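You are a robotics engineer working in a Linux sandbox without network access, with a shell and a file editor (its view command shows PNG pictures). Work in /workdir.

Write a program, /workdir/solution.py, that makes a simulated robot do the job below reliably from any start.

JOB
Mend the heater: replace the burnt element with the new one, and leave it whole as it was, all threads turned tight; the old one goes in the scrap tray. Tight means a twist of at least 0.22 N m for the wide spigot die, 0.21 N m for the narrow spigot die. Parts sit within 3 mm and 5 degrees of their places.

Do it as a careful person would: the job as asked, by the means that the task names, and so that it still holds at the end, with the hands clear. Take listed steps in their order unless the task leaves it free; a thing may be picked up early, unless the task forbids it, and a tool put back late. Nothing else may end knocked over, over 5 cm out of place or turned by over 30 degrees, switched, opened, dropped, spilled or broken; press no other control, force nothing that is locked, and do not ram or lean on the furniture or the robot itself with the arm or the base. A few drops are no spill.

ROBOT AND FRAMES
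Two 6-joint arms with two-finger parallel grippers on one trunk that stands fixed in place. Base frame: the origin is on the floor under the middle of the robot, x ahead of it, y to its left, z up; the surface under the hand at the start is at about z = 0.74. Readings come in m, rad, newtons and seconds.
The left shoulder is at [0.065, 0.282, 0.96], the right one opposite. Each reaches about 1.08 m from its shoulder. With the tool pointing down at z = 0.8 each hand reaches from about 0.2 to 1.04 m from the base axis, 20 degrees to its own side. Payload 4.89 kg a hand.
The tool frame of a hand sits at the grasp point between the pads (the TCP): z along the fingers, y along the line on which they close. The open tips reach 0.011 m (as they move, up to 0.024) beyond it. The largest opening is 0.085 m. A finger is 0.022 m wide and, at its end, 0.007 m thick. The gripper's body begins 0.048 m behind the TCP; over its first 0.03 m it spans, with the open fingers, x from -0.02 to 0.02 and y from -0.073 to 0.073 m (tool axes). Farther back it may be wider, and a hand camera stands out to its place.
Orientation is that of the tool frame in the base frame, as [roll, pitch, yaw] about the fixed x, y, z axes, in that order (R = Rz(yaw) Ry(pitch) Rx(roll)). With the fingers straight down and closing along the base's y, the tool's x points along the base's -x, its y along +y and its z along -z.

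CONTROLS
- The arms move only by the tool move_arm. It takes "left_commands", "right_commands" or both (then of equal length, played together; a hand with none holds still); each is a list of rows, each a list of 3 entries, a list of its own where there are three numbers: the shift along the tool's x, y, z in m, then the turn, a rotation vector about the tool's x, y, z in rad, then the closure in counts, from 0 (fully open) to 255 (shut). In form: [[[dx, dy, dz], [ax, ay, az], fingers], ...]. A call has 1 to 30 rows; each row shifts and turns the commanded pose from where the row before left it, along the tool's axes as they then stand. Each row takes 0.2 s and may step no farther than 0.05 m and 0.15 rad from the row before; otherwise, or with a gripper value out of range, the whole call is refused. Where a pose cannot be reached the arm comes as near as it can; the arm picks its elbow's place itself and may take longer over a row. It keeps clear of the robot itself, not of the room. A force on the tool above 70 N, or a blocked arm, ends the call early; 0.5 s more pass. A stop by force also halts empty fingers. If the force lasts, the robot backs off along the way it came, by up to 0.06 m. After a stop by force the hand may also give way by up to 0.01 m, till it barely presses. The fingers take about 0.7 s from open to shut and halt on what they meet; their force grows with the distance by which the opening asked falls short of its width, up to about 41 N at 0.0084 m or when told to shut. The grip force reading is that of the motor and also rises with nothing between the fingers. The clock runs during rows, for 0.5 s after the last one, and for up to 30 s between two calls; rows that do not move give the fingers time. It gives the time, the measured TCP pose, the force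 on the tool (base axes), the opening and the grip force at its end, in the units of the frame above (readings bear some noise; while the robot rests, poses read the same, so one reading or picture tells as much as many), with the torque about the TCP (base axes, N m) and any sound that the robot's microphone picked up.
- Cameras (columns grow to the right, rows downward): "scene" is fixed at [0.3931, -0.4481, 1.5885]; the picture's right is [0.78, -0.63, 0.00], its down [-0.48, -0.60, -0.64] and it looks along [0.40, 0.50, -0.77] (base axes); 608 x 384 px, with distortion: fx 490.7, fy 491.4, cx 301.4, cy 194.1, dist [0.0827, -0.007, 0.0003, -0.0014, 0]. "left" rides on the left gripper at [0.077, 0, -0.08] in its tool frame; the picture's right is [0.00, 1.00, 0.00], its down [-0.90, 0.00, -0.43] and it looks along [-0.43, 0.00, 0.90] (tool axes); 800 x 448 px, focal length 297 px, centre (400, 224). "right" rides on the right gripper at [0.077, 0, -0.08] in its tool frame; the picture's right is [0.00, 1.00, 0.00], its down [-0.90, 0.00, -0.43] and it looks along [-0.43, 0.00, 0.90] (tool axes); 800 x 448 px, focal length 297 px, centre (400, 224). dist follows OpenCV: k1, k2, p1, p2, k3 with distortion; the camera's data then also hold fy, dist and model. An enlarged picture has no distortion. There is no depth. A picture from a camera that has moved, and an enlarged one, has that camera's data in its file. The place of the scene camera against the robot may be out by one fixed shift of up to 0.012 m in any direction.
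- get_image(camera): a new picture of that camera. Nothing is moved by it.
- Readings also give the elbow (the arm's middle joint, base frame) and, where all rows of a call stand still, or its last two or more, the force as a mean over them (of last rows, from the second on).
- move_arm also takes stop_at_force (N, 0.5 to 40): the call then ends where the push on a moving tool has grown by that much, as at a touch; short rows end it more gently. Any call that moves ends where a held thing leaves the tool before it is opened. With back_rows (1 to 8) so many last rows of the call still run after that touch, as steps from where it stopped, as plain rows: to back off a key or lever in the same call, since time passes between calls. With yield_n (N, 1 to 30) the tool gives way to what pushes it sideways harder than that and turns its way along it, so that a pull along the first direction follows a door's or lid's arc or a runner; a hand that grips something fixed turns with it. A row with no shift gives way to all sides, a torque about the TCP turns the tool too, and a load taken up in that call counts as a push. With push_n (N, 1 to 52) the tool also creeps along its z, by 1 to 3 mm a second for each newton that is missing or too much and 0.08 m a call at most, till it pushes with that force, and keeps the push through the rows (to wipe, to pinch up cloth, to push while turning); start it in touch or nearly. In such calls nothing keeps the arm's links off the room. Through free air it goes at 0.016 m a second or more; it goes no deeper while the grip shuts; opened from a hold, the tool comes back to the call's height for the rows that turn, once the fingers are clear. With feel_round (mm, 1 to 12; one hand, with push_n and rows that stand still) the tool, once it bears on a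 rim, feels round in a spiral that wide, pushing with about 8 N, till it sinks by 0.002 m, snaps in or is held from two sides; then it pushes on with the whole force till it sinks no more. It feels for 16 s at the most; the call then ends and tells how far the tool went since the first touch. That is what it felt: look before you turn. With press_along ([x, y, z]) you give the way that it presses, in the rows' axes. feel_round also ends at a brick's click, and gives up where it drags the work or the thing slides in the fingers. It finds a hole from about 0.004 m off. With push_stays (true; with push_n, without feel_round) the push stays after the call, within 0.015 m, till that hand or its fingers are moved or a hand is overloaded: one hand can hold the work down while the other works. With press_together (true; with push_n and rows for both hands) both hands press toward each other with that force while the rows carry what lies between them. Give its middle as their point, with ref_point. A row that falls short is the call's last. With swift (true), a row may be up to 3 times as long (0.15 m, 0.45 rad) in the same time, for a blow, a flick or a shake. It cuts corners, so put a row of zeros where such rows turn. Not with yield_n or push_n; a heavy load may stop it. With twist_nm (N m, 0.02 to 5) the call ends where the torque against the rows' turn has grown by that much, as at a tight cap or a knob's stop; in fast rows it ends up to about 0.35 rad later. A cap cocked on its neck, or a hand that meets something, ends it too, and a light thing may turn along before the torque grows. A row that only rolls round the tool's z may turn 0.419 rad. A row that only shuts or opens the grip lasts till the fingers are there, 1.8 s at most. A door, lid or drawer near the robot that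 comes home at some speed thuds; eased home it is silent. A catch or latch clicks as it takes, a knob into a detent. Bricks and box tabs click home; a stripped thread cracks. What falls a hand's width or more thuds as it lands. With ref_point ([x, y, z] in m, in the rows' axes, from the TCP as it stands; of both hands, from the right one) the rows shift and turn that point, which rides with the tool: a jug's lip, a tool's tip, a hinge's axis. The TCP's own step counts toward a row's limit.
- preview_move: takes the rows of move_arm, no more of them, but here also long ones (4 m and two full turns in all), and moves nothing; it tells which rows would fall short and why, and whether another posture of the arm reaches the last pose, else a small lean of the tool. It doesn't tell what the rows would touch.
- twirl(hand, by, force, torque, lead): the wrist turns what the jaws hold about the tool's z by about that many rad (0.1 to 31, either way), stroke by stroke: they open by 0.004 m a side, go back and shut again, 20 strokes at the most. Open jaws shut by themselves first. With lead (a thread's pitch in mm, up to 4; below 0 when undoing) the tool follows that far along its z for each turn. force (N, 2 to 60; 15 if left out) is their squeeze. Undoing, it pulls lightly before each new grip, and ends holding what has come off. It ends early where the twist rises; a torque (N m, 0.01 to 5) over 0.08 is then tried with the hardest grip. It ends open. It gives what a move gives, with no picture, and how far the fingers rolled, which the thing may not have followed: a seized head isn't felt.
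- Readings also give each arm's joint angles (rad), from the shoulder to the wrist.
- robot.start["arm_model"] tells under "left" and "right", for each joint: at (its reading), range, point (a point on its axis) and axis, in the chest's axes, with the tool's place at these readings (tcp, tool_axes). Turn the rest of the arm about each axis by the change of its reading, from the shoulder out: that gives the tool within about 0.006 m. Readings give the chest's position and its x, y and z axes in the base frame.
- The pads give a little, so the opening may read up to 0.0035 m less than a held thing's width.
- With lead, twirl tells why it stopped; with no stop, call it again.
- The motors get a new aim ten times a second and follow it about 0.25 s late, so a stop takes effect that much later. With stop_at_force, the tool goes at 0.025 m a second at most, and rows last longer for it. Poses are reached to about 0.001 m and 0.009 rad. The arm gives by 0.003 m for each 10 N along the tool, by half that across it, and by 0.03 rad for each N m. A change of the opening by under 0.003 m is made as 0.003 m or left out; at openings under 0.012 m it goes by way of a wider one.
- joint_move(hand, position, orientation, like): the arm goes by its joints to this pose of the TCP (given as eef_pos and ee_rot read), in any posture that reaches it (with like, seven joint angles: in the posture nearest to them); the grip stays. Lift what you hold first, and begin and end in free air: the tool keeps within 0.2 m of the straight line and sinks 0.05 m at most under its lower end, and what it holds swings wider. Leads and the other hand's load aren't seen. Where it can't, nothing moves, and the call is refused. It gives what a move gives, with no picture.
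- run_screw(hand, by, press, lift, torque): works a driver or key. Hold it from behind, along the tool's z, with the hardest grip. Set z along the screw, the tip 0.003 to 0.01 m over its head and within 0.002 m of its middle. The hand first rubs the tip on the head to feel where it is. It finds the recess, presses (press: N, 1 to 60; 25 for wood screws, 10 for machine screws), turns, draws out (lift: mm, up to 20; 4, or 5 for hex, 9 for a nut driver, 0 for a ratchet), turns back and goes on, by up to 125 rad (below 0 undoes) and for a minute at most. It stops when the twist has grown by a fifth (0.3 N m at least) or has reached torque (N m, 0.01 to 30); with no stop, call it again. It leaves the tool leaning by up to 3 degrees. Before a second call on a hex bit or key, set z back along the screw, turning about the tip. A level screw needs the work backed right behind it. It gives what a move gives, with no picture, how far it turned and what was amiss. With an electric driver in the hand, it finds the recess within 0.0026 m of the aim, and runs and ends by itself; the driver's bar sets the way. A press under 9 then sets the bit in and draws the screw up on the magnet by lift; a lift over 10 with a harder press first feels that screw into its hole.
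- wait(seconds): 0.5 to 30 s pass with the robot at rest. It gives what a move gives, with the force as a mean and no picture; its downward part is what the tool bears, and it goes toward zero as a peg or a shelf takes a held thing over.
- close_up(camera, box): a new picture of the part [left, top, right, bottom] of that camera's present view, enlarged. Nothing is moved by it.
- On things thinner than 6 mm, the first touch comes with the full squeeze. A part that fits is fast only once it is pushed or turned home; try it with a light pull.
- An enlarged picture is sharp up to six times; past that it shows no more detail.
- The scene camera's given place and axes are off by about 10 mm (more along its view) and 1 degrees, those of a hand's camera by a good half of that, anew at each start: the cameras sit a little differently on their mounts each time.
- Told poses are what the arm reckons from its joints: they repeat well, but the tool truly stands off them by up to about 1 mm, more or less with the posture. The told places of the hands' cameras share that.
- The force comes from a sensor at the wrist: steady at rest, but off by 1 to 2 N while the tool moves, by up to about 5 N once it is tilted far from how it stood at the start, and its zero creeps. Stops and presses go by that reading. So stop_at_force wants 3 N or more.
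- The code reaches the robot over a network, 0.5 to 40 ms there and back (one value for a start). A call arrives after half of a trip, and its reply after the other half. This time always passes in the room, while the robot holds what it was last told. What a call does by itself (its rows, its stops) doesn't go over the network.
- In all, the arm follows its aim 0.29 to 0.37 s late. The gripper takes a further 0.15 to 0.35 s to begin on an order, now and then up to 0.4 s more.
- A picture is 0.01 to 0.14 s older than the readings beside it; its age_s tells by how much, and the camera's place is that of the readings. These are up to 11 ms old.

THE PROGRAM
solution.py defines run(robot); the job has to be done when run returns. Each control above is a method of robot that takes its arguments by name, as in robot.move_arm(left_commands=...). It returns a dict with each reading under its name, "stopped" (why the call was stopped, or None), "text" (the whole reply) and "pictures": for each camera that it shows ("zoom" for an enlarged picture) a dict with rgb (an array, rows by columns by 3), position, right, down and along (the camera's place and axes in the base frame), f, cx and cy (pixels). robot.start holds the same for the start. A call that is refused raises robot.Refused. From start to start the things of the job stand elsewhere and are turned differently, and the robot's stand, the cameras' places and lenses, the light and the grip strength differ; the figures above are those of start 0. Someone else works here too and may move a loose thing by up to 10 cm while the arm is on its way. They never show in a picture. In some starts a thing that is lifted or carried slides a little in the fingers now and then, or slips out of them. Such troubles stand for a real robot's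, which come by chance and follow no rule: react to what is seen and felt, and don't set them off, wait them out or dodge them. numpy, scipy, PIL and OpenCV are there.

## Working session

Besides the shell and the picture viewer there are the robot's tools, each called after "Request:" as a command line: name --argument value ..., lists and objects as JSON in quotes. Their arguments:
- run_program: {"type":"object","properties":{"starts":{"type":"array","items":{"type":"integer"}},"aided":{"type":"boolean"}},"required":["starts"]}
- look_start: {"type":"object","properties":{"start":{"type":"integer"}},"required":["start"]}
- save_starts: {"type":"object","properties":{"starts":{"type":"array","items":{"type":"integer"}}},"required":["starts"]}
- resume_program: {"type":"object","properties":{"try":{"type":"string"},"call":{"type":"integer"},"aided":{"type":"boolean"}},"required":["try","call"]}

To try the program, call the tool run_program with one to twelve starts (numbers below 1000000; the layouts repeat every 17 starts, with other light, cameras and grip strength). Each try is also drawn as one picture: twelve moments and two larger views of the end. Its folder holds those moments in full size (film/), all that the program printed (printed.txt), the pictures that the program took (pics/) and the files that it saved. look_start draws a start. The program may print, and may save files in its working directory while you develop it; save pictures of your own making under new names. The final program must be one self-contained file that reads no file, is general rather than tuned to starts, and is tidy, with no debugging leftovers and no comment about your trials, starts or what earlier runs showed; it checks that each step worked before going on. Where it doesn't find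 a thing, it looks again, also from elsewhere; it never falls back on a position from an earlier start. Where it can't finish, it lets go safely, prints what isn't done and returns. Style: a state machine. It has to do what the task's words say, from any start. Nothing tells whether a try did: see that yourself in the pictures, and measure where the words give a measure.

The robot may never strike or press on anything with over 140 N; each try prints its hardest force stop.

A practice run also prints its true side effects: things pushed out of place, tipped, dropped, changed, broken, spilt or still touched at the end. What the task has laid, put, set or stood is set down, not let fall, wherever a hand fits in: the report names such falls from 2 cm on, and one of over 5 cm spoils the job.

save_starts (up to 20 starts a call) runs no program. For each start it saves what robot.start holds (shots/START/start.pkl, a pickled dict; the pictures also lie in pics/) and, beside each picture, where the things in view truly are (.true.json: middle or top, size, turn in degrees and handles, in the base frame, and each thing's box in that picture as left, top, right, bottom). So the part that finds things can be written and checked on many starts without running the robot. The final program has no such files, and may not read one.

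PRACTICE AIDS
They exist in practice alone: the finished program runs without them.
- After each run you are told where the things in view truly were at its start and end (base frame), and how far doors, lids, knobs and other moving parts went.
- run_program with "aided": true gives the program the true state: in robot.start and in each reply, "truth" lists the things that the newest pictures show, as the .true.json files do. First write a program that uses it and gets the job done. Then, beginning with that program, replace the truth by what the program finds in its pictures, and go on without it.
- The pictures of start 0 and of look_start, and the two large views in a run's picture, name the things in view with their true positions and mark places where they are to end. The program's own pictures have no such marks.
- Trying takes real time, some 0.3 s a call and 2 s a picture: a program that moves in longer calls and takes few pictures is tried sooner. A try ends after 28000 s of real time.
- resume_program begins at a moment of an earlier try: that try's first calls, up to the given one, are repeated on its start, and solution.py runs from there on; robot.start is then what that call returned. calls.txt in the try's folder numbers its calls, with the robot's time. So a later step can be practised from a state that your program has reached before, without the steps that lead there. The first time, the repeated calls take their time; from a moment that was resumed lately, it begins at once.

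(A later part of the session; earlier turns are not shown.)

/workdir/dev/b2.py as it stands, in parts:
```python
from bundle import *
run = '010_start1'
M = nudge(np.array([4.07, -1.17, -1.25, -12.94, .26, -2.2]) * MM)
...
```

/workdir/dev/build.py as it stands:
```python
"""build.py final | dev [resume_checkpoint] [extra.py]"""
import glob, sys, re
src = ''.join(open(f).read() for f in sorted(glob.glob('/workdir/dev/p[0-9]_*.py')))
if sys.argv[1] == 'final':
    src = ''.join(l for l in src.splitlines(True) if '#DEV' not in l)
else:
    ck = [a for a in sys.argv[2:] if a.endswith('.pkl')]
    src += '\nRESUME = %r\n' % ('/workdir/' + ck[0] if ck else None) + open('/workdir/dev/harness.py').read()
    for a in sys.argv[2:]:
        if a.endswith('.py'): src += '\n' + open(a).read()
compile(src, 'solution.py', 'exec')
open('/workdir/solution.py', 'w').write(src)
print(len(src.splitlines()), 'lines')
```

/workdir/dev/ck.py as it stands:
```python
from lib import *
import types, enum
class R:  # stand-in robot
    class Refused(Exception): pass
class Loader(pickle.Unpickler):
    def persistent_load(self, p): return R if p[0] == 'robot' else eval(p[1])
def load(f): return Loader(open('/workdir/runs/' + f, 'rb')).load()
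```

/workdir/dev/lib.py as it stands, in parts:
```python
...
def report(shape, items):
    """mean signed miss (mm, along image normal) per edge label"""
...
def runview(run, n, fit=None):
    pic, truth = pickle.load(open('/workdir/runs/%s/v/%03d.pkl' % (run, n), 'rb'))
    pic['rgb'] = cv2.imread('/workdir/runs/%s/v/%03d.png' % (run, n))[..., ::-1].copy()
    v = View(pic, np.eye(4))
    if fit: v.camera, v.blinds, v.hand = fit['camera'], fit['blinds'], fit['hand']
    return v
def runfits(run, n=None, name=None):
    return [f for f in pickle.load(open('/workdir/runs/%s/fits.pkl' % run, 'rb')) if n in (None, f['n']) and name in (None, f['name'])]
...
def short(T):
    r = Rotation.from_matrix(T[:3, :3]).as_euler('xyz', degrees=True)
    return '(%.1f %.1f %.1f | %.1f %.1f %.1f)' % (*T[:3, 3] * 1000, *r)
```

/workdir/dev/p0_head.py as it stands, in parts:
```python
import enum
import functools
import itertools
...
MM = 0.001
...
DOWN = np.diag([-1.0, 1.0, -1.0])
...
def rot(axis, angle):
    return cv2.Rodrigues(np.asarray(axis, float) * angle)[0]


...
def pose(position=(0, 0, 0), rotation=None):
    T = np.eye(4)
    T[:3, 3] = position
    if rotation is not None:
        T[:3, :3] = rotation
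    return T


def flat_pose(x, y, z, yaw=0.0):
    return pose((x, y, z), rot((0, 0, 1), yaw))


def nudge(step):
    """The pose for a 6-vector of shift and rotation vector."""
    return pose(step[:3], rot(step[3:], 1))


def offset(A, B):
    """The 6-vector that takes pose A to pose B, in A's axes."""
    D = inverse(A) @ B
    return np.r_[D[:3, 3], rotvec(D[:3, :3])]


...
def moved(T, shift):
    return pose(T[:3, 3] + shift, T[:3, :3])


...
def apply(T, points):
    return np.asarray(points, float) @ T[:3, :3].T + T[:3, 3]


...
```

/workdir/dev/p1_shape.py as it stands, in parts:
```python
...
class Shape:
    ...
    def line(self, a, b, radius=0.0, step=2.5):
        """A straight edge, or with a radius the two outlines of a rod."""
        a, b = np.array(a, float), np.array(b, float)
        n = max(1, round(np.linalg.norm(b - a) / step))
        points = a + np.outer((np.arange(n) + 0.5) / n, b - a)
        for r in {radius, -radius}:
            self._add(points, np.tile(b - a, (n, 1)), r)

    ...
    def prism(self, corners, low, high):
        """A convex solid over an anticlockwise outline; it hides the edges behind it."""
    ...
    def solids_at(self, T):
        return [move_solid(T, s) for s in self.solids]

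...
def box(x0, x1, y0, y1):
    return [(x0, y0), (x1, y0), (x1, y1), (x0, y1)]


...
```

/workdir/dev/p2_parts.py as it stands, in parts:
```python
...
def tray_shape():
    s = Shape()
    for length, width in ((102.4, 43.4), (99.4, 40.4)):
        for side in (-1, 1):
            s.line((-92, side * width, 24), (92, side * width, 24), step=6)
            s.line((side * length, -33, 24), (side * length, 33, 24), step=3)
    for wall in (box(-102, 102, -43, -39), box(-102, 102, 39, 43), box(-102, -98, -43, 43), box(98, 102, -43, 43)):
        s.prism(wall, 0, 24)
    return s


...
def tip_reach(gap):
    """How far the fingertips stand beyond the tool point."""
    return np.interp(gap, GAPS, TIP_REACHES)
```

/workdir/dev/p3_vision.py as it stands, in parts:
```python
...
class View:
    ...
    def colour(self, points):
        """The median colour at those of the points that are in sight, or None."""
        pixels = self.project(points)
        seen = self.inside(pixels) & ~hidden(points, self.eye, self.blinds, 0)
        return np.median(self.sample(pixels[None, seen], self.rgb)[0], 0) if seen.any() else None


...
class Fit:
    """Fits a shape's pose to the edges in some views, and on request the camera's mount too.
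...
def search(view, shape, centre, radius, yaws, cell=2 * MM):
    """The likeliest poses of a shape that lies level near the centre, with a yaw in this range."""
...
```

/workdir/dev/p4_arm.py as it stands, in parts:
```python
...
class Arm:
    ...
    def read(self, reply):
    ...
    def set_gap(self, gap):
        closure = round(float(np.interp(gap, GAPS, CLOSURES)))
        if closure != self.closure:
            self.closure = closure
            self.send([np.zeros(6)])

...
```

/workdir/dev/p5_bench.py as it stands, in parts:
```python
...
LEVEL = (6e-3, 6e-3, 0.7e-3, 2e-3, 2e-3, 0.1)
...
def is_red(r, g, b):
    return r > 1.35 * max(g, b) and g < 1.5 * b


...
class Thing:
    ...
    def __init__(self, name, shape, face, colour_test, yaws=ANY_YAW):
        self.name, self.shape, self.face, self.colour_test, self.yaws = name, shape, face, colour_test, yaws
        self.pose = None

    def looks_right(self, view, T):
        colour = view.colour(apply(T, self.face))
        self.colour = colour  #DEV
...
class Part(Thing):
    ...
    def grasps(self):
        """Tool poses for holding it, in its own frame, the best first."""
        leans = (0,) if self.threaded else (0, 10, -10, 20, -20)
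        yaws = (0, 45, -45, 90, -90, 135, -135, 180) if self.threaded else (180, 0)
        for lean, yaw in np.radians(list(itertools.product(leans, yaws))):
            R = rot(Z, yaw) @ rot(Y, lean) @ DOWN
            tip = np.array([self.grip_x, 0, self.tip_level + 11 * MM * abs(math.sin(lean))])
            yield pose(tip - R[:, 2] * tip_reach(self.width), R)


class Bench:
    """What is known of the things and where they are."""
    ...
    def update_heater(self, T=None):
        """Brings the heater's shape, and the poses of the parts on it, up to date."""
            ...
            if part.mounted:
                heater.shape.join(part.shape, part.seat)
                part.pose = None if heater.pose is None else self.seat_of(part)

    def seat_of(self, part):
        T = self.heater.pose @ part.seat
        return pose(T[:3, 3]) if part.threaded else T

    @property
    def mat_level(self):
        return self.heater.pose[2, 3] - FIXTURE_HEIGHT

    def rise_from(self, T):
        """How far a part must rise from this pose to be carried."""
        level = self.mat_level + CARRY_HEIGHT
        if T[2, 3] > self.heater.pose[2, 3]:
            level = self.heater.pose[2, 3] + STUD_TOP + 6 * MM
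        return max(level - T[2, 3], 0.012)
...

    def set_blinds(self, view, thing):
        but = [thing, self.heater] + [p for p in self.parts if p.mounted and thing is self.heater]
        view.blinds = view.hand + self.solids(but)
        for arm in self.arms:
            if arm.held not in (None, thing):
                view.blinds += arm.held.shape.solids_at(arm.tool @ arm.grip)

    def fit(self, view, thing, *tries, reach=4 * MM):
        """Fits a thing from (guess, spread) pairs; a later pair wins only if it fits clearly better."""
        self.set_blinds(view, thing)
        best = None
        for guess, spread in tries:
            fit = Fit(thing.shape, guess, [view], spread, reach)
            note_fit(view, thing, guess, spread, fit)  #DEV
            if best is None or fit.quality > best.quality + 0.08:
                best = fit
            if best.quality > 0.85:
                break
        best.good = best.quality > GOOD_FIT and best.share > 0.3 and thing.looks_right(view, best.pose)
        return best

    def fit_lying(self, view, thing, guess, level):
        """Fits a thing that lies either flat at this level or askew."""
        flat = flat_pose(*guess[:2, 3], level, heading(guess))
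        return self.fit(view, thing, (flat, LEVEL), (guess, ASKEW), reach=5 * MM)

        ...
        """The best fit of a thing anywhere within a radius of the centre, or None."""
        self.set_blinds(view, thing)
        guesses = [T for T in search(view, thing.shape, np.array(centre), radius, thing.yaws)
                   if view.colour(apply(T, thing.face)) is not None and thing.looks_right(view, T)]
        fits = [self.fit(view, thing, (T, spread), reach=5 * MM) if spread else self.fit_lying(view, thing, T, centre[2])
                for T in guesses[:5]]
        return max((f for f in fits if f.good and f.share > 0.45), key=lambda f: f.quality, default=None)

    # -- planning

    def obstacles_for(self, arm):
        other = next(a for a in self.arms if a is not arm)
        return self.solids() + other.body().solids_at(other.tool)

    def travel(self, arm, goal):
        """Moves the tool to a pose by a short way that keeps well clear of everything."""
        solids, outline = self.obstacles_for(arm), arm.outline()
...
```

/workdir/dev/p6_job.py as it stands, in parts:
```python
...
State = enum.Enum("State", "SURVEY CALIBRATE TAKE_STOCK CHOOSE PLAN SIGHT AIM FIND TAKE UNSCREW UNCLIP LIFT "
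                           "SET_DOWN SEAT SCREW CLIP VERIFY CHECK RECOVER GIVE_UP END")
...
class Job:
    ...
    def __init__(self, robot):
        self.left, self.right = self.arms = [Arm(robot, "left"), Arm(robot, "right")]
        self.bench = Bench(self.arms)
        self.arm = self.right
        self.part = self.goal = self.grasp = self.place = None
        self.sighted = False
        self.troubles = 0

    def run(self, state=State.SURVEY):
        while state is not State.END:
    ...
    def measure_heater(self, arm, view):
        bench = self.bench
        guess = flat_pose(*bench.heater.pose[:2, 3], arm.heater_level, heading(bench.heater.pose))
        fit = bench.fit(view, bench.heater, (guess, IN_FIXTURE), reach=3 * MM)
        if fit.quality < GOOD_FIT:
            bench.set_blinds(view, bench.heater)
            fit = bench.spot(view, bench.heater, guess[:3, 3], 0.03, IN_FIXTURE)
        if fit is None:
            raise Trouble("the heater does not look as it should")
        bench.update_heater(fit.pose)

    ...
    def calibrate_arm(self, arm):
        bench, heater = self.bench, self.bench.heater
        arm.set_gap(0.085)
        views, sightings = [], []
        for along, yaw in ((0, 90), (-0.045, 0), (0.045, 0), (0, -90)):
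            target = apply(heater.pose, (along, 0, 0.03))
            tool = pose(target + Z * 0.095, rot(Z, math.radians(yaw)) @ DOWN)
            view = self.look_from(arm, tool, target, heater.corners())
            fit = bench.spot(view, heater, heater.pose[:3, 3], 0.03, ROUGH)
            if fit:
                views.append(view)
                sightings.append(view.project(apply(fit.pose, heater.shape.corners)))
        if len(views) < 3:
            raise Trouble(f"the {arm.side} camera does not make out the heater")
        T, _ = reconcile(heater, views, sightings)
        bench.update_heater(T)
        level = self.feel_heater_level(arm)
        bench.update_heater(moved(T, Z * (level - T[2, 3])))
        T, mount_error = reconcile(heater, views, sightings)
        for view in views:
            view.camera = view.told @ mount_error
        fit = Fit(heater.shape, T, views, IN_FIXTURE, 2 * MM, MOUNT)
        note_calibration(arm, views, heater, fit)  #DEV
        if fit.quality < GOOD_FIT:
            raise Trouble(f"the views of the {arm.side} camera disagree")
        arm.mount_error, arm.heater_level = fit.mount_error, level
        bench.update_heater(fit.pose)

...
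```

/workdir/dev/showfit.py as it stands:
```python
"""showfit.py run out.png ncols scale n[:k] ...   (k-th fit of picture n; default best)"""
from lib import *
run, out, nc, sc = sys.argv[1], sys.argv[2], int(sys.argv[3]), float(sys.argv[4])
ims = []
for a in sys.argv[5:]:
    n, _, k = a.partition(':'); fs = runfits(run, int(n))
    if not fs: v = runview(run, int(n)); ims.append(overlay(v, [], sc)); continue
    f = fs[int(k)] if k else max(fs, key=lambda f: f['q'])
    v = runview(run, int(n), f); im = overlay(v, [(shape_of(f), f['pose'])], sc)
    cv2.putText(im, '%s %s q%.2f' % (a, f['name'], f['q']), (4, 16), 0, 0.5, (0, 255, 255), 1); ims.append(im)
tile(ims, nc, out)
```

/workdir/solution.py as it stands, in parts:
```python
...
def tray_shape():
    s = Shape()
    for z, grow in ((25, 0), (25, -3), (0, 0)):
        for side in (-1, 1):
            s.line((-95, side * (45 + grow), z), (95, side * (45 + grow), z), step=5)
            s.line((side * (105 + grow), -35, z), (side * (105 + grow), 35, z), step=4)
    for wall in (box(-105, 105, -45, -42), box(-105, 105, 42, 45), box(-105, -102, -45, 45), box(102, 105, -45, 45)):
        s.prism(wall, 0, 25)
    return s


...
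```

View /tmp/a.png

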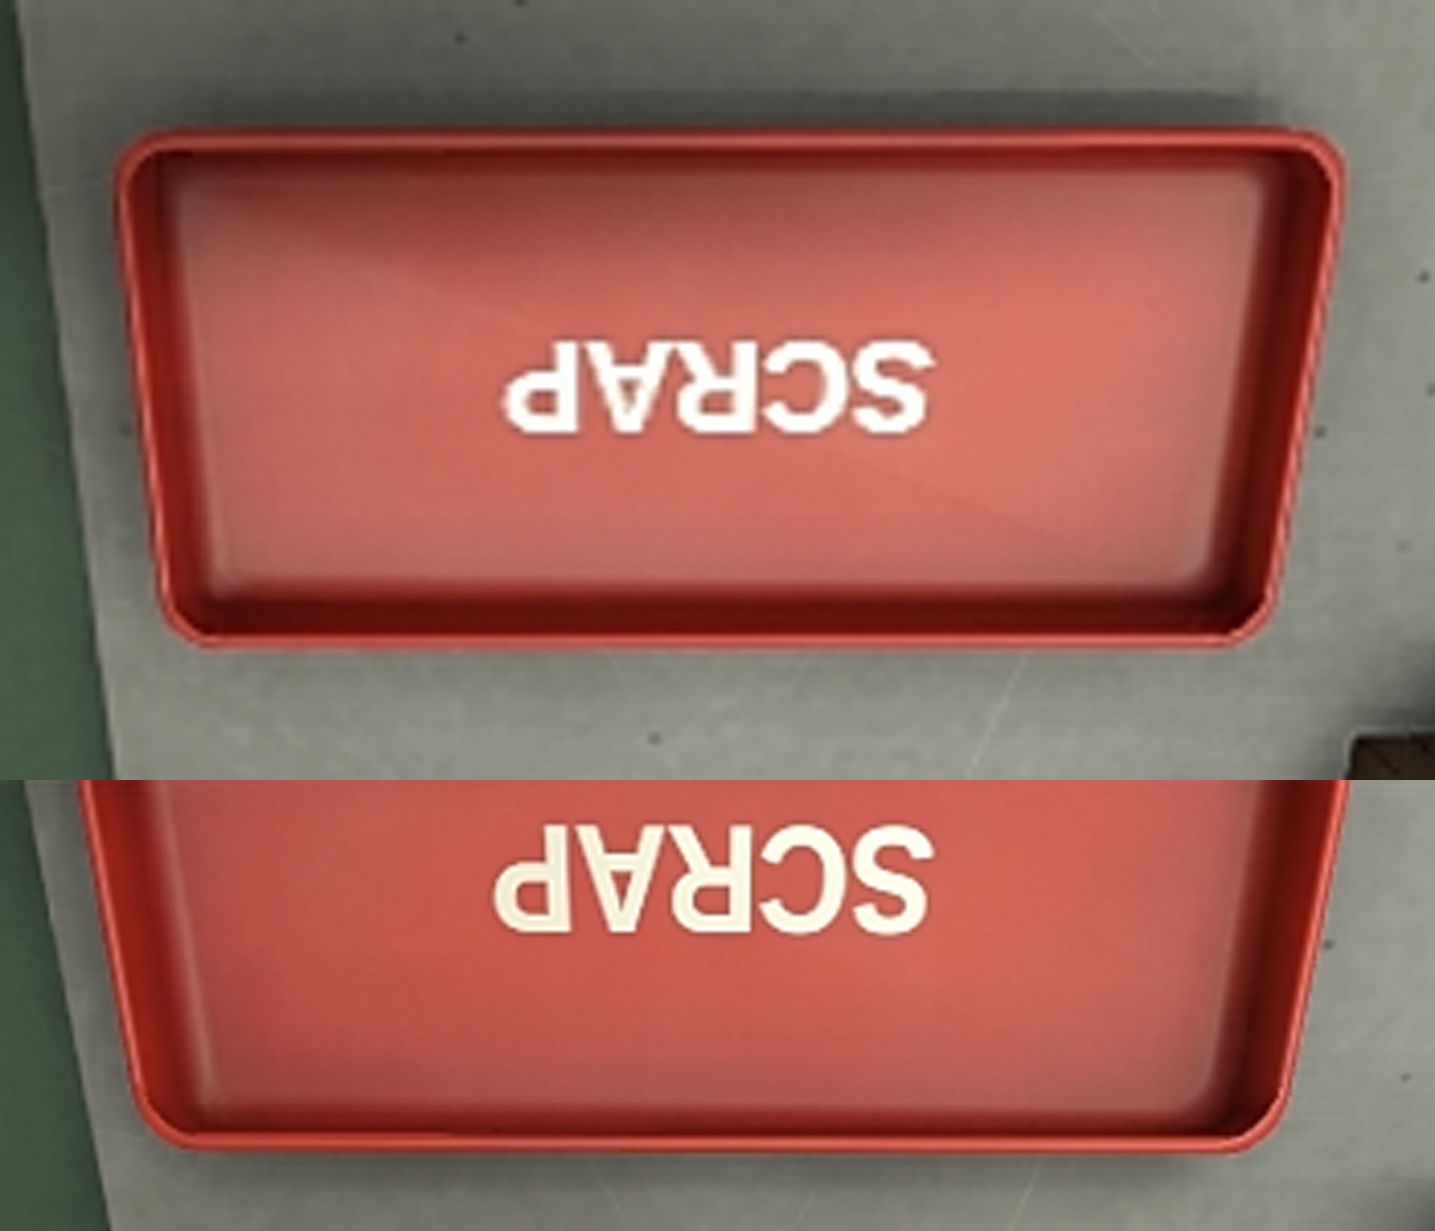

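```bash
cd /workdir/dev; cat > ed.py <<'EOF'
def sub(f, a, b, n=1):
    f = '/workdir/dev/' + f; s = open(f).read(); assert a in s, (f, a)
    assert n == 0 or s.count(a) == 1, ('ambiguous', f, a)
    open(f, 'w').write(s.replace(a, b))
def between(f, a, b, new):
    f = '/workdir/dev/' + f; s = open(f).read(); i = s.index(a); j = s.index(b, i + 1) if b else len(s)
    open(f, 'w').write(s[:i] + new + s[j:])
EOF
python3 - <<'EOF'
import sys; sys.path.insert(0,'/workdir/dev')
from ed import *
sub('p2_parts.py', '''    for length, width in ((102.4, 43.4), (99.4, 40.4)):
        for side in (-1, 1):
            s.line((-92, side * width, 24), (92, side * width, 24), step=6)
            s.line((side * length, -33, 24), (side * length, 33, 24), step=3)
''', '''    for side in (-1, 1):
        s.line((-92, side * 43.4, 24), (92, side * 43.4, 24), step=6)
        s.line((side * 102.4, -33, 24), (side * 102.4, 33, 24), step=3)
''')
sub('p0_head.py', 'import enum\n', 'import copy\nimport enum\n')
sub('p3_vision.py', '''    @property
    def eye(self):''', '''    def reduced_to(self, colour_test):
        """The same view with no edges but the outlines of one colour."""
        view = copy.copy(self)
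        mask = colour_test(*np.moveaxis(cv2.GaussianBlur(self.rgb.astype(np.float32), (0, 0), 0.7), 2, 0))
        view.smooth = cv2.GaussianBlur(np.dstack([mask * np.float32(80)] * 3), (0, 0), 1.0)
        return view

    @property
    def eye(self):''')
sub('p5_bench.py', 'return r > 1.35 * max(g, b) and g < 1.5 * b', 'return r > 1.45 * np.maximum(g, b) + 6')
sub('p5_bench.py', '''        self.pose = None

    def looks_right''', '''        self.pose = None
        self.by_colour = colour_test is is_red

    def looks_right''')
sub('p5_bench.py', '''    def set_blinds(self, view, thing):
''', '''    def view_for(self, view, thing):
        """The view made ready for measuring one thing: the others may hide parts of it."""
        view = view.reduced_to(thing.colour_test) if thing.by_colour else copy.copy(view)
''')
sub('p5_bench.py', '''                view.blinds += arm.held.shape.solids_at(arm.tool @ arm.grip)
''', '''                view.blinds += arm.held.shape.solids_at(arm.tool @ arm.grip)
        return view
''')
sub('p5_bench.py', '''        self.set_blinds(view, thing)
        best = None''', '''        view, best = self.view_for(view, thing), None''')
between('p5_bench.py', '''        self.set_blinds(view, thing)
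        guesses''', '    # -- planning', '''        view, fits = self.view_for(view, thing), []
        guesses = [T for T in search(view, thing.shape, np.array(centre), radius, thing.yaws)
                   if view.colour(apply(T, thing.face)) is not None and thing.looks_right(view, T)]
        for T in guesses[:5]:
            fit = self.fit(view, thing, (T, spread), reach=5 * MM) if spread else self.fit_lying(view, thing, T, centre[2])
            if fit.good and fit.share > 0.45:
                fits.append(fit)
                if fit.quality > 0.65:
                    break
        return max(fits, key=lambda fit: fit.quality, default=None)

''')
sub('p6_job.py', '''            bench.set_blinds(view, bench.heater)
''', '')
sub('p6_job.py', '''                views.append(view)
''', '''                views.append(bench.view_for(view, heater))
''')
sub('p5_bench.py', 'if self.threaded else (180, 0)', 'if self.threaded else (0, 180) if self.name == "heat shield" else (180, 0)')
sub('p6_job.py', "        self.troubles = 0\n", "        self.troubles = 0\n        self.zero = 0.0\n")
EOF
cat > b3.py <<'EOF'
from bundle import *
run = '010_start1'
M = nudge(np.array([4.07, -1.17, -1.25, -12.94, .26, -2.2]) * MM)
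def V(n):
    v = runview(run, n, runfits(run, n)[0]); v.blinds = v.hand; v.camera = v.told @ M; return v.reduced_to(is_red)
for n in (1, 14):
    v = V(n); s = tray_shape()
    for T in search(v, s, np.array([.65, -.2, .7494]), .22, (0, math.pi))[:3]:
        f = Fit(s, T, [v], LEVEL, 5 * MM); print(n, short(f.pose), round(f.quality, 2), round(f.share, 2))
report(s, [(V(n), Fit(s, flat_pose(.599, -.203, .7494, math.pi / 2), [V(n)], LEVEL).pose) for n in (1, 14)])
EOF
python3 b3.py
cat > x1.py <<'EOF'
def on_resume(job, state):
    old = job.bench; new = Bench(job.arms)
    for a, b in zip(old.parts + [old.tray, old.leaflet], new.parts + [new.tray, new.leaflet]): a.shape = b.shape; a.by_colour = b.by_colour
    old.heater.by_colour = False
    old.update_heater()

def on_state(job, state):
    if state is not State.UNCLIP: return
    bench, helper = job.bench, job.left
    helper.set_gap(0)
    def hold(x, deg, yaw=math.pi):
        slant = bench.heater.pose[:3, :3] @ rot(Y, math.radians(deg)) @ rot(Z, yaw) @ DOWN
        edge = apply(bench.heater.pose, (x, 0, 0.024))
        return pose(edge - slant @ (0.011, 0, tip_reach(0)), slant)
    bench.travel(helper, moved(hold(0.12, 35), Z * 0.06))
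    for deg in (20, 35, 45, 55):
        for x in (-0.03, -0.014, 0.02, 0.04):
            miss = offset(helper.tool, hold(x, deg))
            r = helper.robot.preview_move(left_commands=[[list(map(float, miss[:3])), list(map(float, miss[3:])), 255]])
            print(deg, x, r['text'][:300].replace('\n', ' | '))
EOF
python3 build.py dev runs/010_start1/ck/169_PLAN.pkl /workdir/dev/x1.py
```

```text
1 (600.3 -205.7 749.4 | 0.0 -0.0 90.1) 0.43 1.0
1 (596.7 -180.0 749.4 | -0.0 0.0 90.0) 0.0 1.0
1 (600.3 -226.0 749.4 | 0.0 0.0 90.0) 0.0 1.0
14 (600.7 -205.7 749.4 | -0.0 0.0 90.0) 0.45 0.57
14 (541.9 -141.4 749.4 | -0.0 -0.0 179.8) 0.56 0.35
14 (541.8 -265.5 749.3 | 0.0 0.0 0.5) 0.54 0.34
0 [-89. -43.  24.] [ 89. -43.  24.]  y+0.0(100%) y-0.0(100%)
3 [102. -32.  24.] [102.  32.  24.]  x+0.0(100%) x-0.0(100%)
1679 lines
```

```bash
cd /workdir/dev; python3 - <<'EOF'
from ed import *
sub('p2_parts.py', '43.4', '45', 0); sub('p2_parts.py', '102.4', '105', 0)
sub('p2_parts.py', 'box(-102, 102, -43, -39), box(-102, 102, 39, 43), box(-102, -98, -43, 43), box(98, 102, -43, 43)', 'box(-105, 105, -45, -41), box(-105, 105, 41, 45), box(-105, -101, -45, 45), box(101, 105, -45, 45)')
sub('p2_parts.py', 's.prism(wall, 0, 24)', 's.prism(wall, 0, 25)')
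EOF
python3 b3.py; python3 build.py dev runs/010_start1/ck/169_PLAN.pkl /workdir/dev/x1.py
```

```text
1 (598.4 -203.2 749.6 | -0.0 0.0 90.0) 0.97 1.0
1 (598.4 -224.0 749.6 | -0.0 -0.0 90.0) 0.0 1.0
1 (598.4 -184.0 749.6 | -0.0 0.0 90.0) 0.0 1.0
14 (599.1 -203.2 749.3 | 0.0 0.0 90.0) 0.97 0.56
14 (539.2 -264.0 749.4 | -0.0 0.0 0.6) 0.47 0.43
14 (539.3 -143.2 749.4 | -0.0 -0.0 180.0) 0.47 0.43
0 [-89. -45.  24.] [ 89. -45.  24.]  y-0.2(100%) y-0.0(100%)
1 [-105.  -32.   24.] [-105.   32.   24.]  x+0.1(100%) x+0.0(100%)
2 [-89.  45.  24.] [89. 45. 24.]  y+0.1(100%)
3 [105. -32.  24.] [105.  32.  24.]  x-0.0(100%) x-0.0(100%)
1679 lines
```

Request:
resume_program --try "010_start1" --call 169 --aided true

```text
start 1: the program ran to its end; ended at 604 s after 235 calls; force stops 0; side effects: rw wide is still touched; picture: runs/011_start1/film.png
truly, at the start (base frame, m): element middle [0.747, -0.241, 0.76], turned 87.0 degrees; flat plate half middle [0.684, 0.063, 0.799], turned -90.0 degrees; perforated heat shield middle [0.684, -0.028, 0.799], turned -90.0 degrees; wide spigot die middle [0.684, 0.04, 0.819], turned -90.0 degrees; narrow spigot die middle [0.684, 0.106, 0.819], turned -90.0 degrees; burnt element middle [0.684, 0.047, 0.796], turned -90.0 degrees; scrap top [0.599, -0.203, 0.754], turned -90.0 degrees; scrap tray middle [0.599, -0.203, 0.762], turned -90.0 degrees; grooved plate half middle [0.684, 0.041, 0.797], turned -90.0 degrees; rework kit board middle [0.694, 0.042, 0.765], turned -90.0 degrees; rework kit leaflet middle [0.977, 0.079, 0.873], turned -90.0 degrees
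truly, at the end (base frame, m): element middle [0.684, 0.048, 0.796], turned -90.0 degrees; flat plate half middle [0.684, 0.063, 0.799], turned -90.0 degrees; perforated heat shield middle [0.683, -0.028, 0.799], turned -91.0 degrees; wide spigot die middle [0.684, 0.04, 0.827], turned 164.0 degrees; narrow spigot die middle [0.594, 0.1, 0.765], turned 163.0 degrees; burnt element middle [0.6, -0.2, 0.764], turned -90.0 degrees; scrap top [0.599, -0.203, 0.754], turned -90.0 degrees; grooved plate half middle [0.684, 0.041, 0.797], turned -90.0 degrees; rework kit board middle [0.694, 0.042, 0.765], turned -90.0 degrees; scrap tray middle [0.599, -0.203, 0.762], turned -90.0 degrees; rework kit leaflet middle [0.977, 0.079, 0.873], turned -90.0 degrees
 -6.6  1.4] col=[121 138 135]
      seat 1.3944 [-0.1  0.4  2. ] stopped in row 27 (right hand): the force on the tool changed by as much as was asked; the commanded pose now lies on the row's line, as far along as the tool got
[364 t553 r776] CLIP heat shield HEATER right
      !! call 375 heard: snap
      clip True [ 0.6823 -0.0269  0.8332] [-7.7 -3.6 29.8] heard: snap
[376 t569 r804] VERIFY heat shield HEATER right
      truth element [0.684, 0.048, 0.796] -90.0 0 [0.784, 0.808]
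      truth perforated heat shield [0.683, -0.028, 0.799] -91.0 0 [0.787, 0.81]
      truth grooved plate half [0.684, 0.041, 0.797] -90.0 0 [0.78, 0.814]
      fit p46 heat shield   ON_SEAT    q0.95 s1.00 (683.3 -27.4 786.7 | 0.1 -0.4 89.5) d=[ 0.1 -0.1 -0.2  1.6 -7.  -3.6] col=[157 177 174]
[379 t572 r806] CHOOSE heat shield HEATER right
[379 t572 r806] PLAN wide die HEATER right
[379 t572 r806] SIGHT wide die HEATER left
      fit p47 heater        IN_FIXTURE q0.75 s1.00 (682.3 41.0 778.7 | -0.0 -0.0 89.6) d=[ 0.5  1.3 -0.  -0.  -0.  -0.7] col=[160 155 135]
[383 t579 r812] PLAN wide die HEATER left
[383 t579 r812] AIM wide die HEATER left
      fit p48 wide die      LEVEL      q0.69 s1.00 (578.5 25.0 748.7 | 0.0 -0.0 -0.2) d=[-0.4 -0.3 -0.   0.  -0.4  0. ] col=[178 136  64]
      fit p48 wide die      ASKEW      q0.69 s1.00 (578.7 25.0 748.7 | 0.0 -0.6 -0.2) d=[ -0.2  -0.3   0.5   0.4 -11.1   0. ] col=[177 135  64]
[386 t582 r815] TAKE wide die HEATER left
      fit p49 wide die      LEVEL      q0.70 s0.77 (577.8 25.4 748.6 | -0.0 -0.0 -0.2) d=[-0.7  0.4 -0.1 -0.  -0.4 -0. ] col=[88 65 28]
      fit p49 wide die      ASKEW      q0.74 s0.77 (578.0 25.4 748.6 | 0.0 -0.5 -0.2) d=[-0.4  0.4 -0.1  0.2 -8.6  0. ] col=[88 65 27]
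[396 t593 r824] LIFT wide die HEATER left
[398 t596 r829] SEAT wide die HEATER left
      truth wide spigot die [0.684, 0.041, 0.835] 164.0 0 [0.82, 0.85]
      fit p50 wide die      IN_GRIP    q0.63 s0.78 (681.8 41.3 818.8 | -0.0 0.0 -0.2) d=[ 0.   0.2 -0.2 -0.3 -1.1 -0. ] col=[81 61 29]
      fit p50 wide die      SLID       q0.63 s0.79 (682.2 41.4 818.5 | -0.0 -0.5 -0.2) d=[  0.5   0.2  -0.5  -0.6 -10.3  -0. ] col=[82 61 29]
      seat 2.0705 [-1.4  1.4 -0.7] stopped in row 10 (left hand): the force on the tool changed by as much as was asked; the commanded pose now lies on the row's line, as far along as the tool got
SEAT: the wide die does not go onto its seat
[404 t604 r840] RECOVER wide die HEATER left
exit trouble
done: calls 404 sim 604.4 real 840
```

```bash
cd /workdir/runs/011_start1; cat printed.txt | cut -c1-230
```

```text
[169 t0 r407] PLAN heat shield MAT left
[169 t0 r407] AIM heat shield MAT right
      truth element [0.747, -0.241, 0.76] 87.0 0 [0.748, 0.772]
      truth flat plate half [0.684, 0.063, 0.799] -90.0 0 [0.794, 0.804]
      truth perforated heat shield [0.683, -0.028, 0.799] -90.0 0 [0.787, 0.81]
      truth wide spigot die [0.58, 0.025, 0.765] 164.0 0 [0.75, 0.78]
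      truth narrow spigot die [0.594, 0.1, 0.765] 163.0 0 [0.75, 0.78]
      truth burnt element [0.684, 0.048, 0.796] -90.0 0 [0.784, 0.808]
      truth grooved plate half [0.684, 0.041, 0.797] -90.0 0 [0.78, 0.814]
      truth rework kit board [0.694, 0.042, 0.765] -90.0 0 [0.74, 0.789]
      truth scrap tray [0.599, -0.203, 0.762] -90.0 0 [0.75, 0.775]
      truth rework kit leaflet [0.977, 0.079, 0.873] -90.0 0 [0.74, 1.005]
      fit p22 heater        IN_FIXTURE q0.73 s1.00 (683.4 40.3 779.4 | 0.0 -0.0 90.2) d=[ -0.2  -0.3  -0.    0.   -0.  -10.5] col=[217 225 214]
[173 t298 r414] TAKE heat shield MAT right
[182 t310 r426] UNCLIP heat shield MAT right
20 -0.03 every row is in reach
20 -0.014 every row is in reach
20 0.02 every row is in reach
20 0.04 every row is in reach
35 -0.03 every row is in reach
35 -0.014 every row is in reach
35 0.02 every row is in reach
35 0.04 every row is in reach
45 -0.03 every row is in reach
45 -0.014 every row is in reach
45 0.02 every row is in reach
45 0.04 every row is in reach
55 -0.03 every row is in reach
55 -0.014 every row is in reach
55 0.02 every row is in reach
55 0.04 every row is in reach
      pull [ 0.6834 -0.0277  0.8157] [ 4.   1.6 -3.6] 0.0561 
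      pull [ 0.6834 -0.0277  0.8157] [ 5.3  2.1 -7.7] 0.0561 
      pull [ 0.6834 -0.0277  0.8157] [  6.3   2.6 -11.8] 0.0561 
      !! call 214 heard: pop
      pull [ 0.6829 -0.0276  0.8237] [ 2.7  0.8 -1.4] 0.0561 heard: pop
[216 t339 r547] LIFT heat shield MAT right
[218 t342 r551] SET_DOWN heat shield MAT right
      truth perforated heat shield [0.79, -0.033, 0.796] -90.0 0 [0.785, 0.808]
      fit p23 heat shield   IN_GRIP    q0.82 s0.89 (790.0 -33.2 784.5 | -0.3 -0.0 90.5) d=[-0.1  0.1  0.1 -0.1 -1.8 -1.8] col=[127 144 140]
      fit p23 heat shield   SLID       q0.82 s0.89 (789.9 -33.2 784.6 | -0.3 -0.3 90.5) d=[-0.   0.1  0.2  0.3 -5.7 -1.9] col=[127 144 140]
[226 t354 r569] VERIFY heat shield MAT right
      truth perforated heat shield [0.789, -0.033, 0.761] -89.0 0 [0.75, 0.772]
      fit p24 heat shield   LEVEL      q0.95 s1.00 (788.9 -32.6 749.2 | 0.0 -0.0 91.1) d=[ 0.3 -0.2  0.5  0.1 -0.5  0.7] col=[163 184 180]
[228 t355 r570] CHOOSE heat shield MAT right
[228 t355 r570] PLAN flat plate MAT right
[228 t355 r570] AIM flat plate MAT left
      fit p25 heater        IN_FIXTURE q0.86 s1.00 (683.0 41.1 778.7 | -0.0 0.0 89.9) d=[ 0.8  0.5  0.  -0.   0.  -4.7] col=[178 173 156]
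[232 t364 r576] TAKE flat plate MAT left
[241 t374 r588] LIFT flat plate MAT left
[243 t377 r591] SET_DOWN flat plate MAT left
      truth flat plate half [0.79, 0.108, 0.791] -90.0 0 [0.786, 0.796]
      fit p26 flat plate    IN_GRIP    q0.79 s0.89 (789.3 85.5 784.6 | -0.3 0.2 89.8) d=[ 0.3 -0.2  0.1 -0.   3.  -1.6] col=[118 111  87]
      fit p26 flat plate    SLID       q0.79 s0.89 (789.4 85.4 784.6 | -0.3 0.6 89.9) d=[ 0.3 -0.3  0.  -0.7 10.2 -0.9] col=[118 112  88]
[251 t389 r605] VERIFY flat plate MAT left
      truth flat plate half [0.789, 0.108, 0.755] -90.0 0 [0.75, 0.76]
      fit p27 flat plate    LEVEL      q0.90 s1.00 (787.9 85.4 748.6 | 0.0 0.0 89.7) d=[-0.2  0.6 -0.8  0.1  0.3 -1.6] col=[158 154 136]
[253 t390 r606] CHOOSE flat plate MAT left
[253 t390 r606] PLAN burnt element TRAY left
[253 t390 r606] SIGHT burnt element TRAY right
      fit p28 scrap tray    LEVEL      q0.51 s1.00 (596.8 -202.4 749.4 | -0.0 0.0 90.2) d=[  2.3   2.5   0.6  -0.1   0.  -18.5] col=[174  91  81]
      fit p28 scrap tray    ASKEW      q0.71 s1.00 (598.7 -202.5 750.7 | -4.0 -0.2 90.3) d=[  2.3   0.6   1.8 -69.6  -2.5 -17.5] col=[175  93  82]
[257 t397 r611] PLAN burnt element TRAY right
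[257 t397 r611] AIM burnt element TRAY right
      fit p29 heater        IN_FIXTURE q0.87 s0.67 (683.0 41.5 779.4 | 0.0 0.0 90.0) d=[ 0.4 -0.  -0.   0.   0.   1.5] col=[68 55 42]
[260 t402 r614] TAKE burnt element TRAY right
[269 t413 r623] LIFT burnt element TRAY right
[271 t415 r628] SET_DOWN burnt element TRAY right
      truth burnt element [0.598, -0.2, 0.795] -91.0 0 [0.783, 0.807]
      truth grooved plate half [0.684, 0.041, 0.797] -91.0 0 [0.78, 0.814]
      fit p30 burnt element IN_GRIP    q0.68 s0.56 (597.2 -274.3 784.3 | -0.1 0.2 89.9) d=[ 0.2  0.9 -0.1 -0.2  1.  -1.3] col=[92 76 51]
      fit p30 burnt element SLID       q0.81 s0.56 (596.9 -274.7 783.9 | -0.1 0.6 89.6) d=[-0.2  1.2 -0.5 -1.4  8.3 -5.8] col=[91 76 53]
[279 t428 r643] VERIFY burnt element TRAY right
      truth burnt element [0.6, -0.2, 0.764] -90.0 0 [0.752, 0.776]
      fit p31 burnt element LEVEL      q0.87 s0.74 (599.6 -274.2 754.0 | 0.0 0.0 90.1) d=[-0.2 -0.3 -0.7  0.   0.2 -1.6] col=[130 106  73]
[281 t430 r644] CHOOSE burnt element TRAY right
[281 t430 r644] PLAN new element HEATER right
[281 t430 r644] SIGHT new element HEATER right
      fit p32 heater        IN_FIXTURE q0.83 s0.62 (682.9 40.8 779.4 | 0.0 0.0 89.8) d=[-0.7  0.1 -0.   0.   0.  -4.1] col=[168 172 161]
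[284 t433 r647] PLAN new element HEATER right
[284 t433 r647] AIM new element HEATER right
      fit p33 new element   LEVEL      q0.52 s0.74 (751.1 -165.4 749.2 | 0.0 -0.0 -95.0) d=[  0.2   1.8  -0.2   0.   -0.  -34.8] col=[213 208 184]
      fit p33 new element   ASKEW      q0.59 s0.74 (751.4 -164.6 746.9 | 0.3 -1.3 -93.8) d=[ -0.5   2.   -1.8   4.5 -23.  -12.5] col=[214 208 184]
[287 t440 r652] TAKE new element HEATER right
      truth element [0.746, -0.241, 0.76] 86.0 0 [0.748, 0.772]
      fit p34 new element   LEVEL      q0.62 s0.57 (751.6 -166.1 749.3 | 0.0 -0.0 -94.4) d=[ 0.7  0.6 -0.1  0.   0.  11.2] col=[128 123 104]
      fit p34 new element   ASKEW      q0.59 s0.58 (751.7 -165.6 748.9 | 1.1 1.7 -94.5) d=[ 0.1  0.6 -0.3 18.7 30.3  8.3] col=[127 122 104]
[297 t451 r662] LIFT new element HEATER right
[299 t454 r666] SEAT new element HEATER right
      truth element [0.681, 0.047, 0.829] -89.0 1 [0.816, 0.842]
      fit p35 new element   IN_GRIP    q0.62 s0.57 (681.8 -27.2 818.5 | 0.1 0.6 90.8) d=[ 0.3 -0.  -0.1  0.1  0.7 11.9] col=[140 135 113]
      fit p35 new element   SLID       q0.61 s0.56 (682.0 -27.2 818.5 | 0.1 0.9 91.0) d=[ 0.2 -0.2 -0.   0.5  7.1 15. ] col=[138 133 112]
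      seat -0.9271 [-0.1  0.4  1.2] stopped in row 27 (right hand): the force on the tool changed by as much as was asked; the commanded pose now lies on the row's line, as far along as the tool got
[307 t473 r690] VERIFY new element HEATER right
      truth element [0.684, 0.047, 0.796] -90.0 0 [0.784, 0.808]
      fit p36 new element   ON_SEAT    q0.81 s0.74 (683.1 -27.0 784.5 | 0.1 -0.3 89.5) d=[ 0.3 -0.5 -0.9  1.8 -5.9 -4.4] col=[184 176 151]
[309 t474 r691] CHOOSE new element HEATER right
[309 t474 r691] PLAN flat plate HEATER right
[309 t474 r691] SIGHT flat plate HEATER left
      fit p37 heater        IN_FIXTURE q0.89 s1.00 (682.7 41.1 778.7 | 0.0 0.0 89.7) d=[ 0.3  0.1 -0.   0.   0.  -0.8] col=[131 122  98]
[313 t482 r697] PLAN flat plate HEATER left
[313 t482 r697] AIM flat plate HEATER left
      fit p38 flat plate    LEVEL      q0.91 s1.00 (788.2 85.6 748.6 | 0.0 0.0 89.7) d=[ 0.2 -0.2 -0.1  0.   0.5  0.4] col=[154 150 132]
[316 t485 r700] TAKE flat plate HEATER left
      fit p39 flat plate    LEVEL      q0.83 s0.89 (788.0 85.7 748.1 | 0.0 0.0 89.7) d=[ 0.1  0.2 -0.6  0.1  0.4 -0.5] col=[122 116  92]
      fit p39 flat plate    ASKEW      q0.88 s0.89 (787.9 85.7 748.1 | 1.5 0.2 89.8) d=[ 0.1  0.3 -0.5 27.   3.5  0.3] col=[122 115  91]
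[326 t496 r710] LIFT flat plate HEATER left
[328 t499 r715] SEAT flat plate HEATER left
      truth flat plate half [0.683, 0.062, 0.825] -90.0 0 [0.82, 0.83]
      fit p40 flat plate    IN_GRIP    q0.83 s0.89 (682.5 40.3 818.5 | -0.0 0.2 89.7) d=[-0.   0.1  0.2 -0.1  2.6 -0.8] col=[119 114  97]
      fit p40 flat plate    SLID       q0.84 s0.89 (682.5 40.3 818.7 | 0.1 0.6 89.7) d=[-0.1  0.1  0.4  1.5 10.  -0.7] col=[119 114  97]
      seat -0.3263 [-0.5  1.  -1.9] stopped in row 25 (left hand): the force on the tool changed by as much as was asked; the commanded pose now lies on the row's line, as far along as the tool got
[335 t512 r730] VERIFY flat plate HEATER left
      truth flat plate half [0.684, 0.063, 0.799] -90.0 0 [0.794, 0.804]
      fit p41 flat plate    ON_SEAT    q0.77 s1.00 (683.1 40.8 792.9 | 0.0 0.3 89.7) d=[-0.2 -0.4  0.2  0.5  5.7 -0.6] col=[184 180 164]
[337 t513 r731] CHOOSE flat plate HEATER left
[337 t513 r731] PLAN heat shield HEATER left
[337 t513 r731] SIGHT heat shield HEATER right
      fit p42 heater        IN_FIXTURE q0.71 s1.00 (683.6 40.5 779.4 | 0.0 -0.0 89.7) d=[-0.6 -0.9  0.   0.  -0.  -0.4] col=[209 216 204]
[341 t521 r737] PLAN heat shield HEATER right
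[341 t521 r737] AIM heat shield HEATER right
      fit p43 heat shield   LEVEL      q0.96 s1.00 (788.8 -32.8 749.5 | 0.0 -0.0 91.1) d=[-0.3  0.1  0.1  0.  -0.4  0.6] col=[159 180 176]
[344 t524 r740] TAKE heat shield HEATER right
      fit p44 heat shield   LEVEL      q0.86 s0.88 (789.2 -33.0 749.6 | 0.0 -0.0 91.2) d=[-0.2 -0.3  0.2  0.1 -0.5  0.7] col=[138 158 155]
[354 t536 r751] LIFT heat shield HEATER right
[356 t539 r756] SEAT heat shield HEATER right
      truth perforated heat shield [0.683, -0.027, 0.831] -90.0 0 [0.82, 0.843]
      fit p45 heat shield   IN_GRIP    q0.79 s0.88 (682.7 -27.2 819.8 | 0.1 0.1 89.8) d=[ 0.1 -0.1  0.1  0.3 -1.9  0.8] col=[122 138 135]
      fit p45 heat shield   SLID       q0.78 s0.88 (682.7 -27.1 819.7 | 0.1 -0.1 89.9) d=[ 0.2 -0.1  0.   1.2 -6.6  1.4] col=[121 138 135]
      seat 1.3944 [-0.1  0.4  2. ] stopped in row 27 (right hand): the force on the tool changed by as much as was asked; the commanded pose now lies on the row's line, as far along as the tool got
[364 t553 r776] CLIP heat shield HEATER right
      !! call 375 heard: snap
      clip True [ 0.6823 -0.0269  0.8332] [-7.7 -3.6 29.8] heard: snap
[376 t569 r804] VERIFY heat shield HEATER right
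      truth element [0.684, 0.048, 0.796] -90.0 0 [0.784, 0.808]
      truth perforated heat shield [0.683, -0.028, 0.799] -91.0 0 [0.787, 0.81]
      truth grooved plate half [0.684, 0.041, 0.797] -90.0 0 [0.78, 0.814]
      fit p46 heat shield   ON_SEAT    q0.95 s1.00 (683.3 -27.4 786.7 | 0.1 -0.4 89.5) d=[ 0.1 -0.1 -0.2  1.6 -7.  -3.6] col=[157 177 174]
[379 t572 r806] CHOOSE heat shield HEATER right
[379 t572 r806] PLAN wide die HEATER right
[379 t572 r806] SIGHT wide die HEATER left
      fit p47 heater        IN_FIXTURE q0.75 s1.00 (682.3 41.0 778.7 | -0.0 -0.0 89.6) d=[ 0.5  1.3 -0.  -0.  -0.  -0.7] col=[160 155 135]
[383 t579 r812] PLAN wide die HEATER left
[383 t579 r812] AIM wide die HEATER left
      fit p48 wide die      LEVEL      q0.69 s1.00 (578.5 25.0 748.7 | 0.0 -0.0 -0.2) d=[-0.4 -0.3 -0.   0.  -0.4  0. ] col=[178 136  64]
      fit p48 wide die      ASKEW      q0.69 s1.00 (578.7 25.0 748.7 | 0.0 -0.6 -0.2) d=[ -0.2  -0.3   0.5   0.4 -11.1   0. ] col=[177 135  64]
[386 t582 r815] TAKE wide die HEATER left
      fit p49 wide die      LEVEL      q0.70 s0.77 (577.8 25.4 748.6 | -0.0 -0.0 -0.2) d=[-0.7  0.4 -0.1 -0.  -0.4 -0. ] col=[88 65 28]
      fit p49 wide die      ASKEW      q0.74 s0.77 (578.0 25.4 748.6 | 0.0 -0.5 -0.2) d=[-0.4  0.4 -0.1  0.2 -8.6  0. ] col=[88 65 27]
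[396 t593 r824] LIFT wide die HEATER left
[398 t596 r829] SEAT wide die HEATER left
      truth wide spigot die [0.684, 0.041, 0.835] 164.0 0 [0.82, 0.85]
      fit p50 wide die      IN_GRIP    q0.63 s0.78 (681.8 41.3 818.8 | -0.0 0.0 -0.2) d=[ 0.   0.2 -0.2 -0.3 -1.1 -0. ] col=[81 61 29]
      fit p50 wide die      SLID       q0.63 s0.79 (682.2 41.4 818.5 | -0.0 -0.5 -0.2) d=[  0.5   0.2  -0.5  -0.6 -10.3  -0. ] col=[82 61 29]
      seat 2.0705 [-1.4  1.4 -0.7] stopped in row 10 (left hand): the force on the tool changed by as much as was asked; the commanded pose now lies on the row's line, as far along as the tool got
SEAT: the wide die does not go onto its seat
[404 t604 r840] RECOVER wide die HEATER left
exit trouble
done: calls 404 sim 604.4 real 840
```

View /workdir/runs/011_start1/film.png

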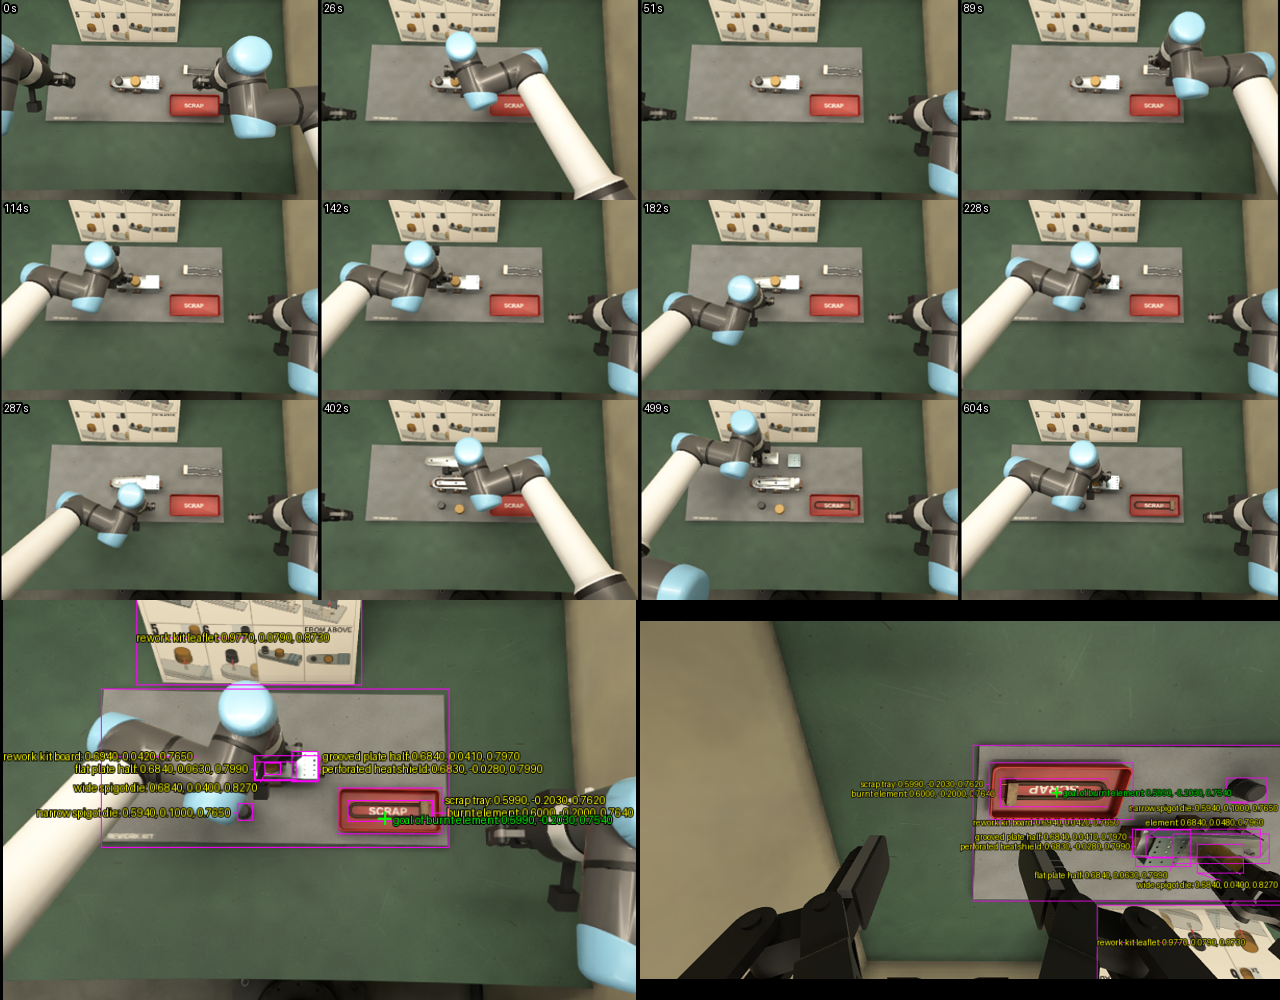

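```bash
cd /workdir/dev; python3 showfit.py 011_start1 /tmp/a.png 2 1 29 32 33:0 35:0 37 47 50:0 28:0
```

```text
(no output)
```

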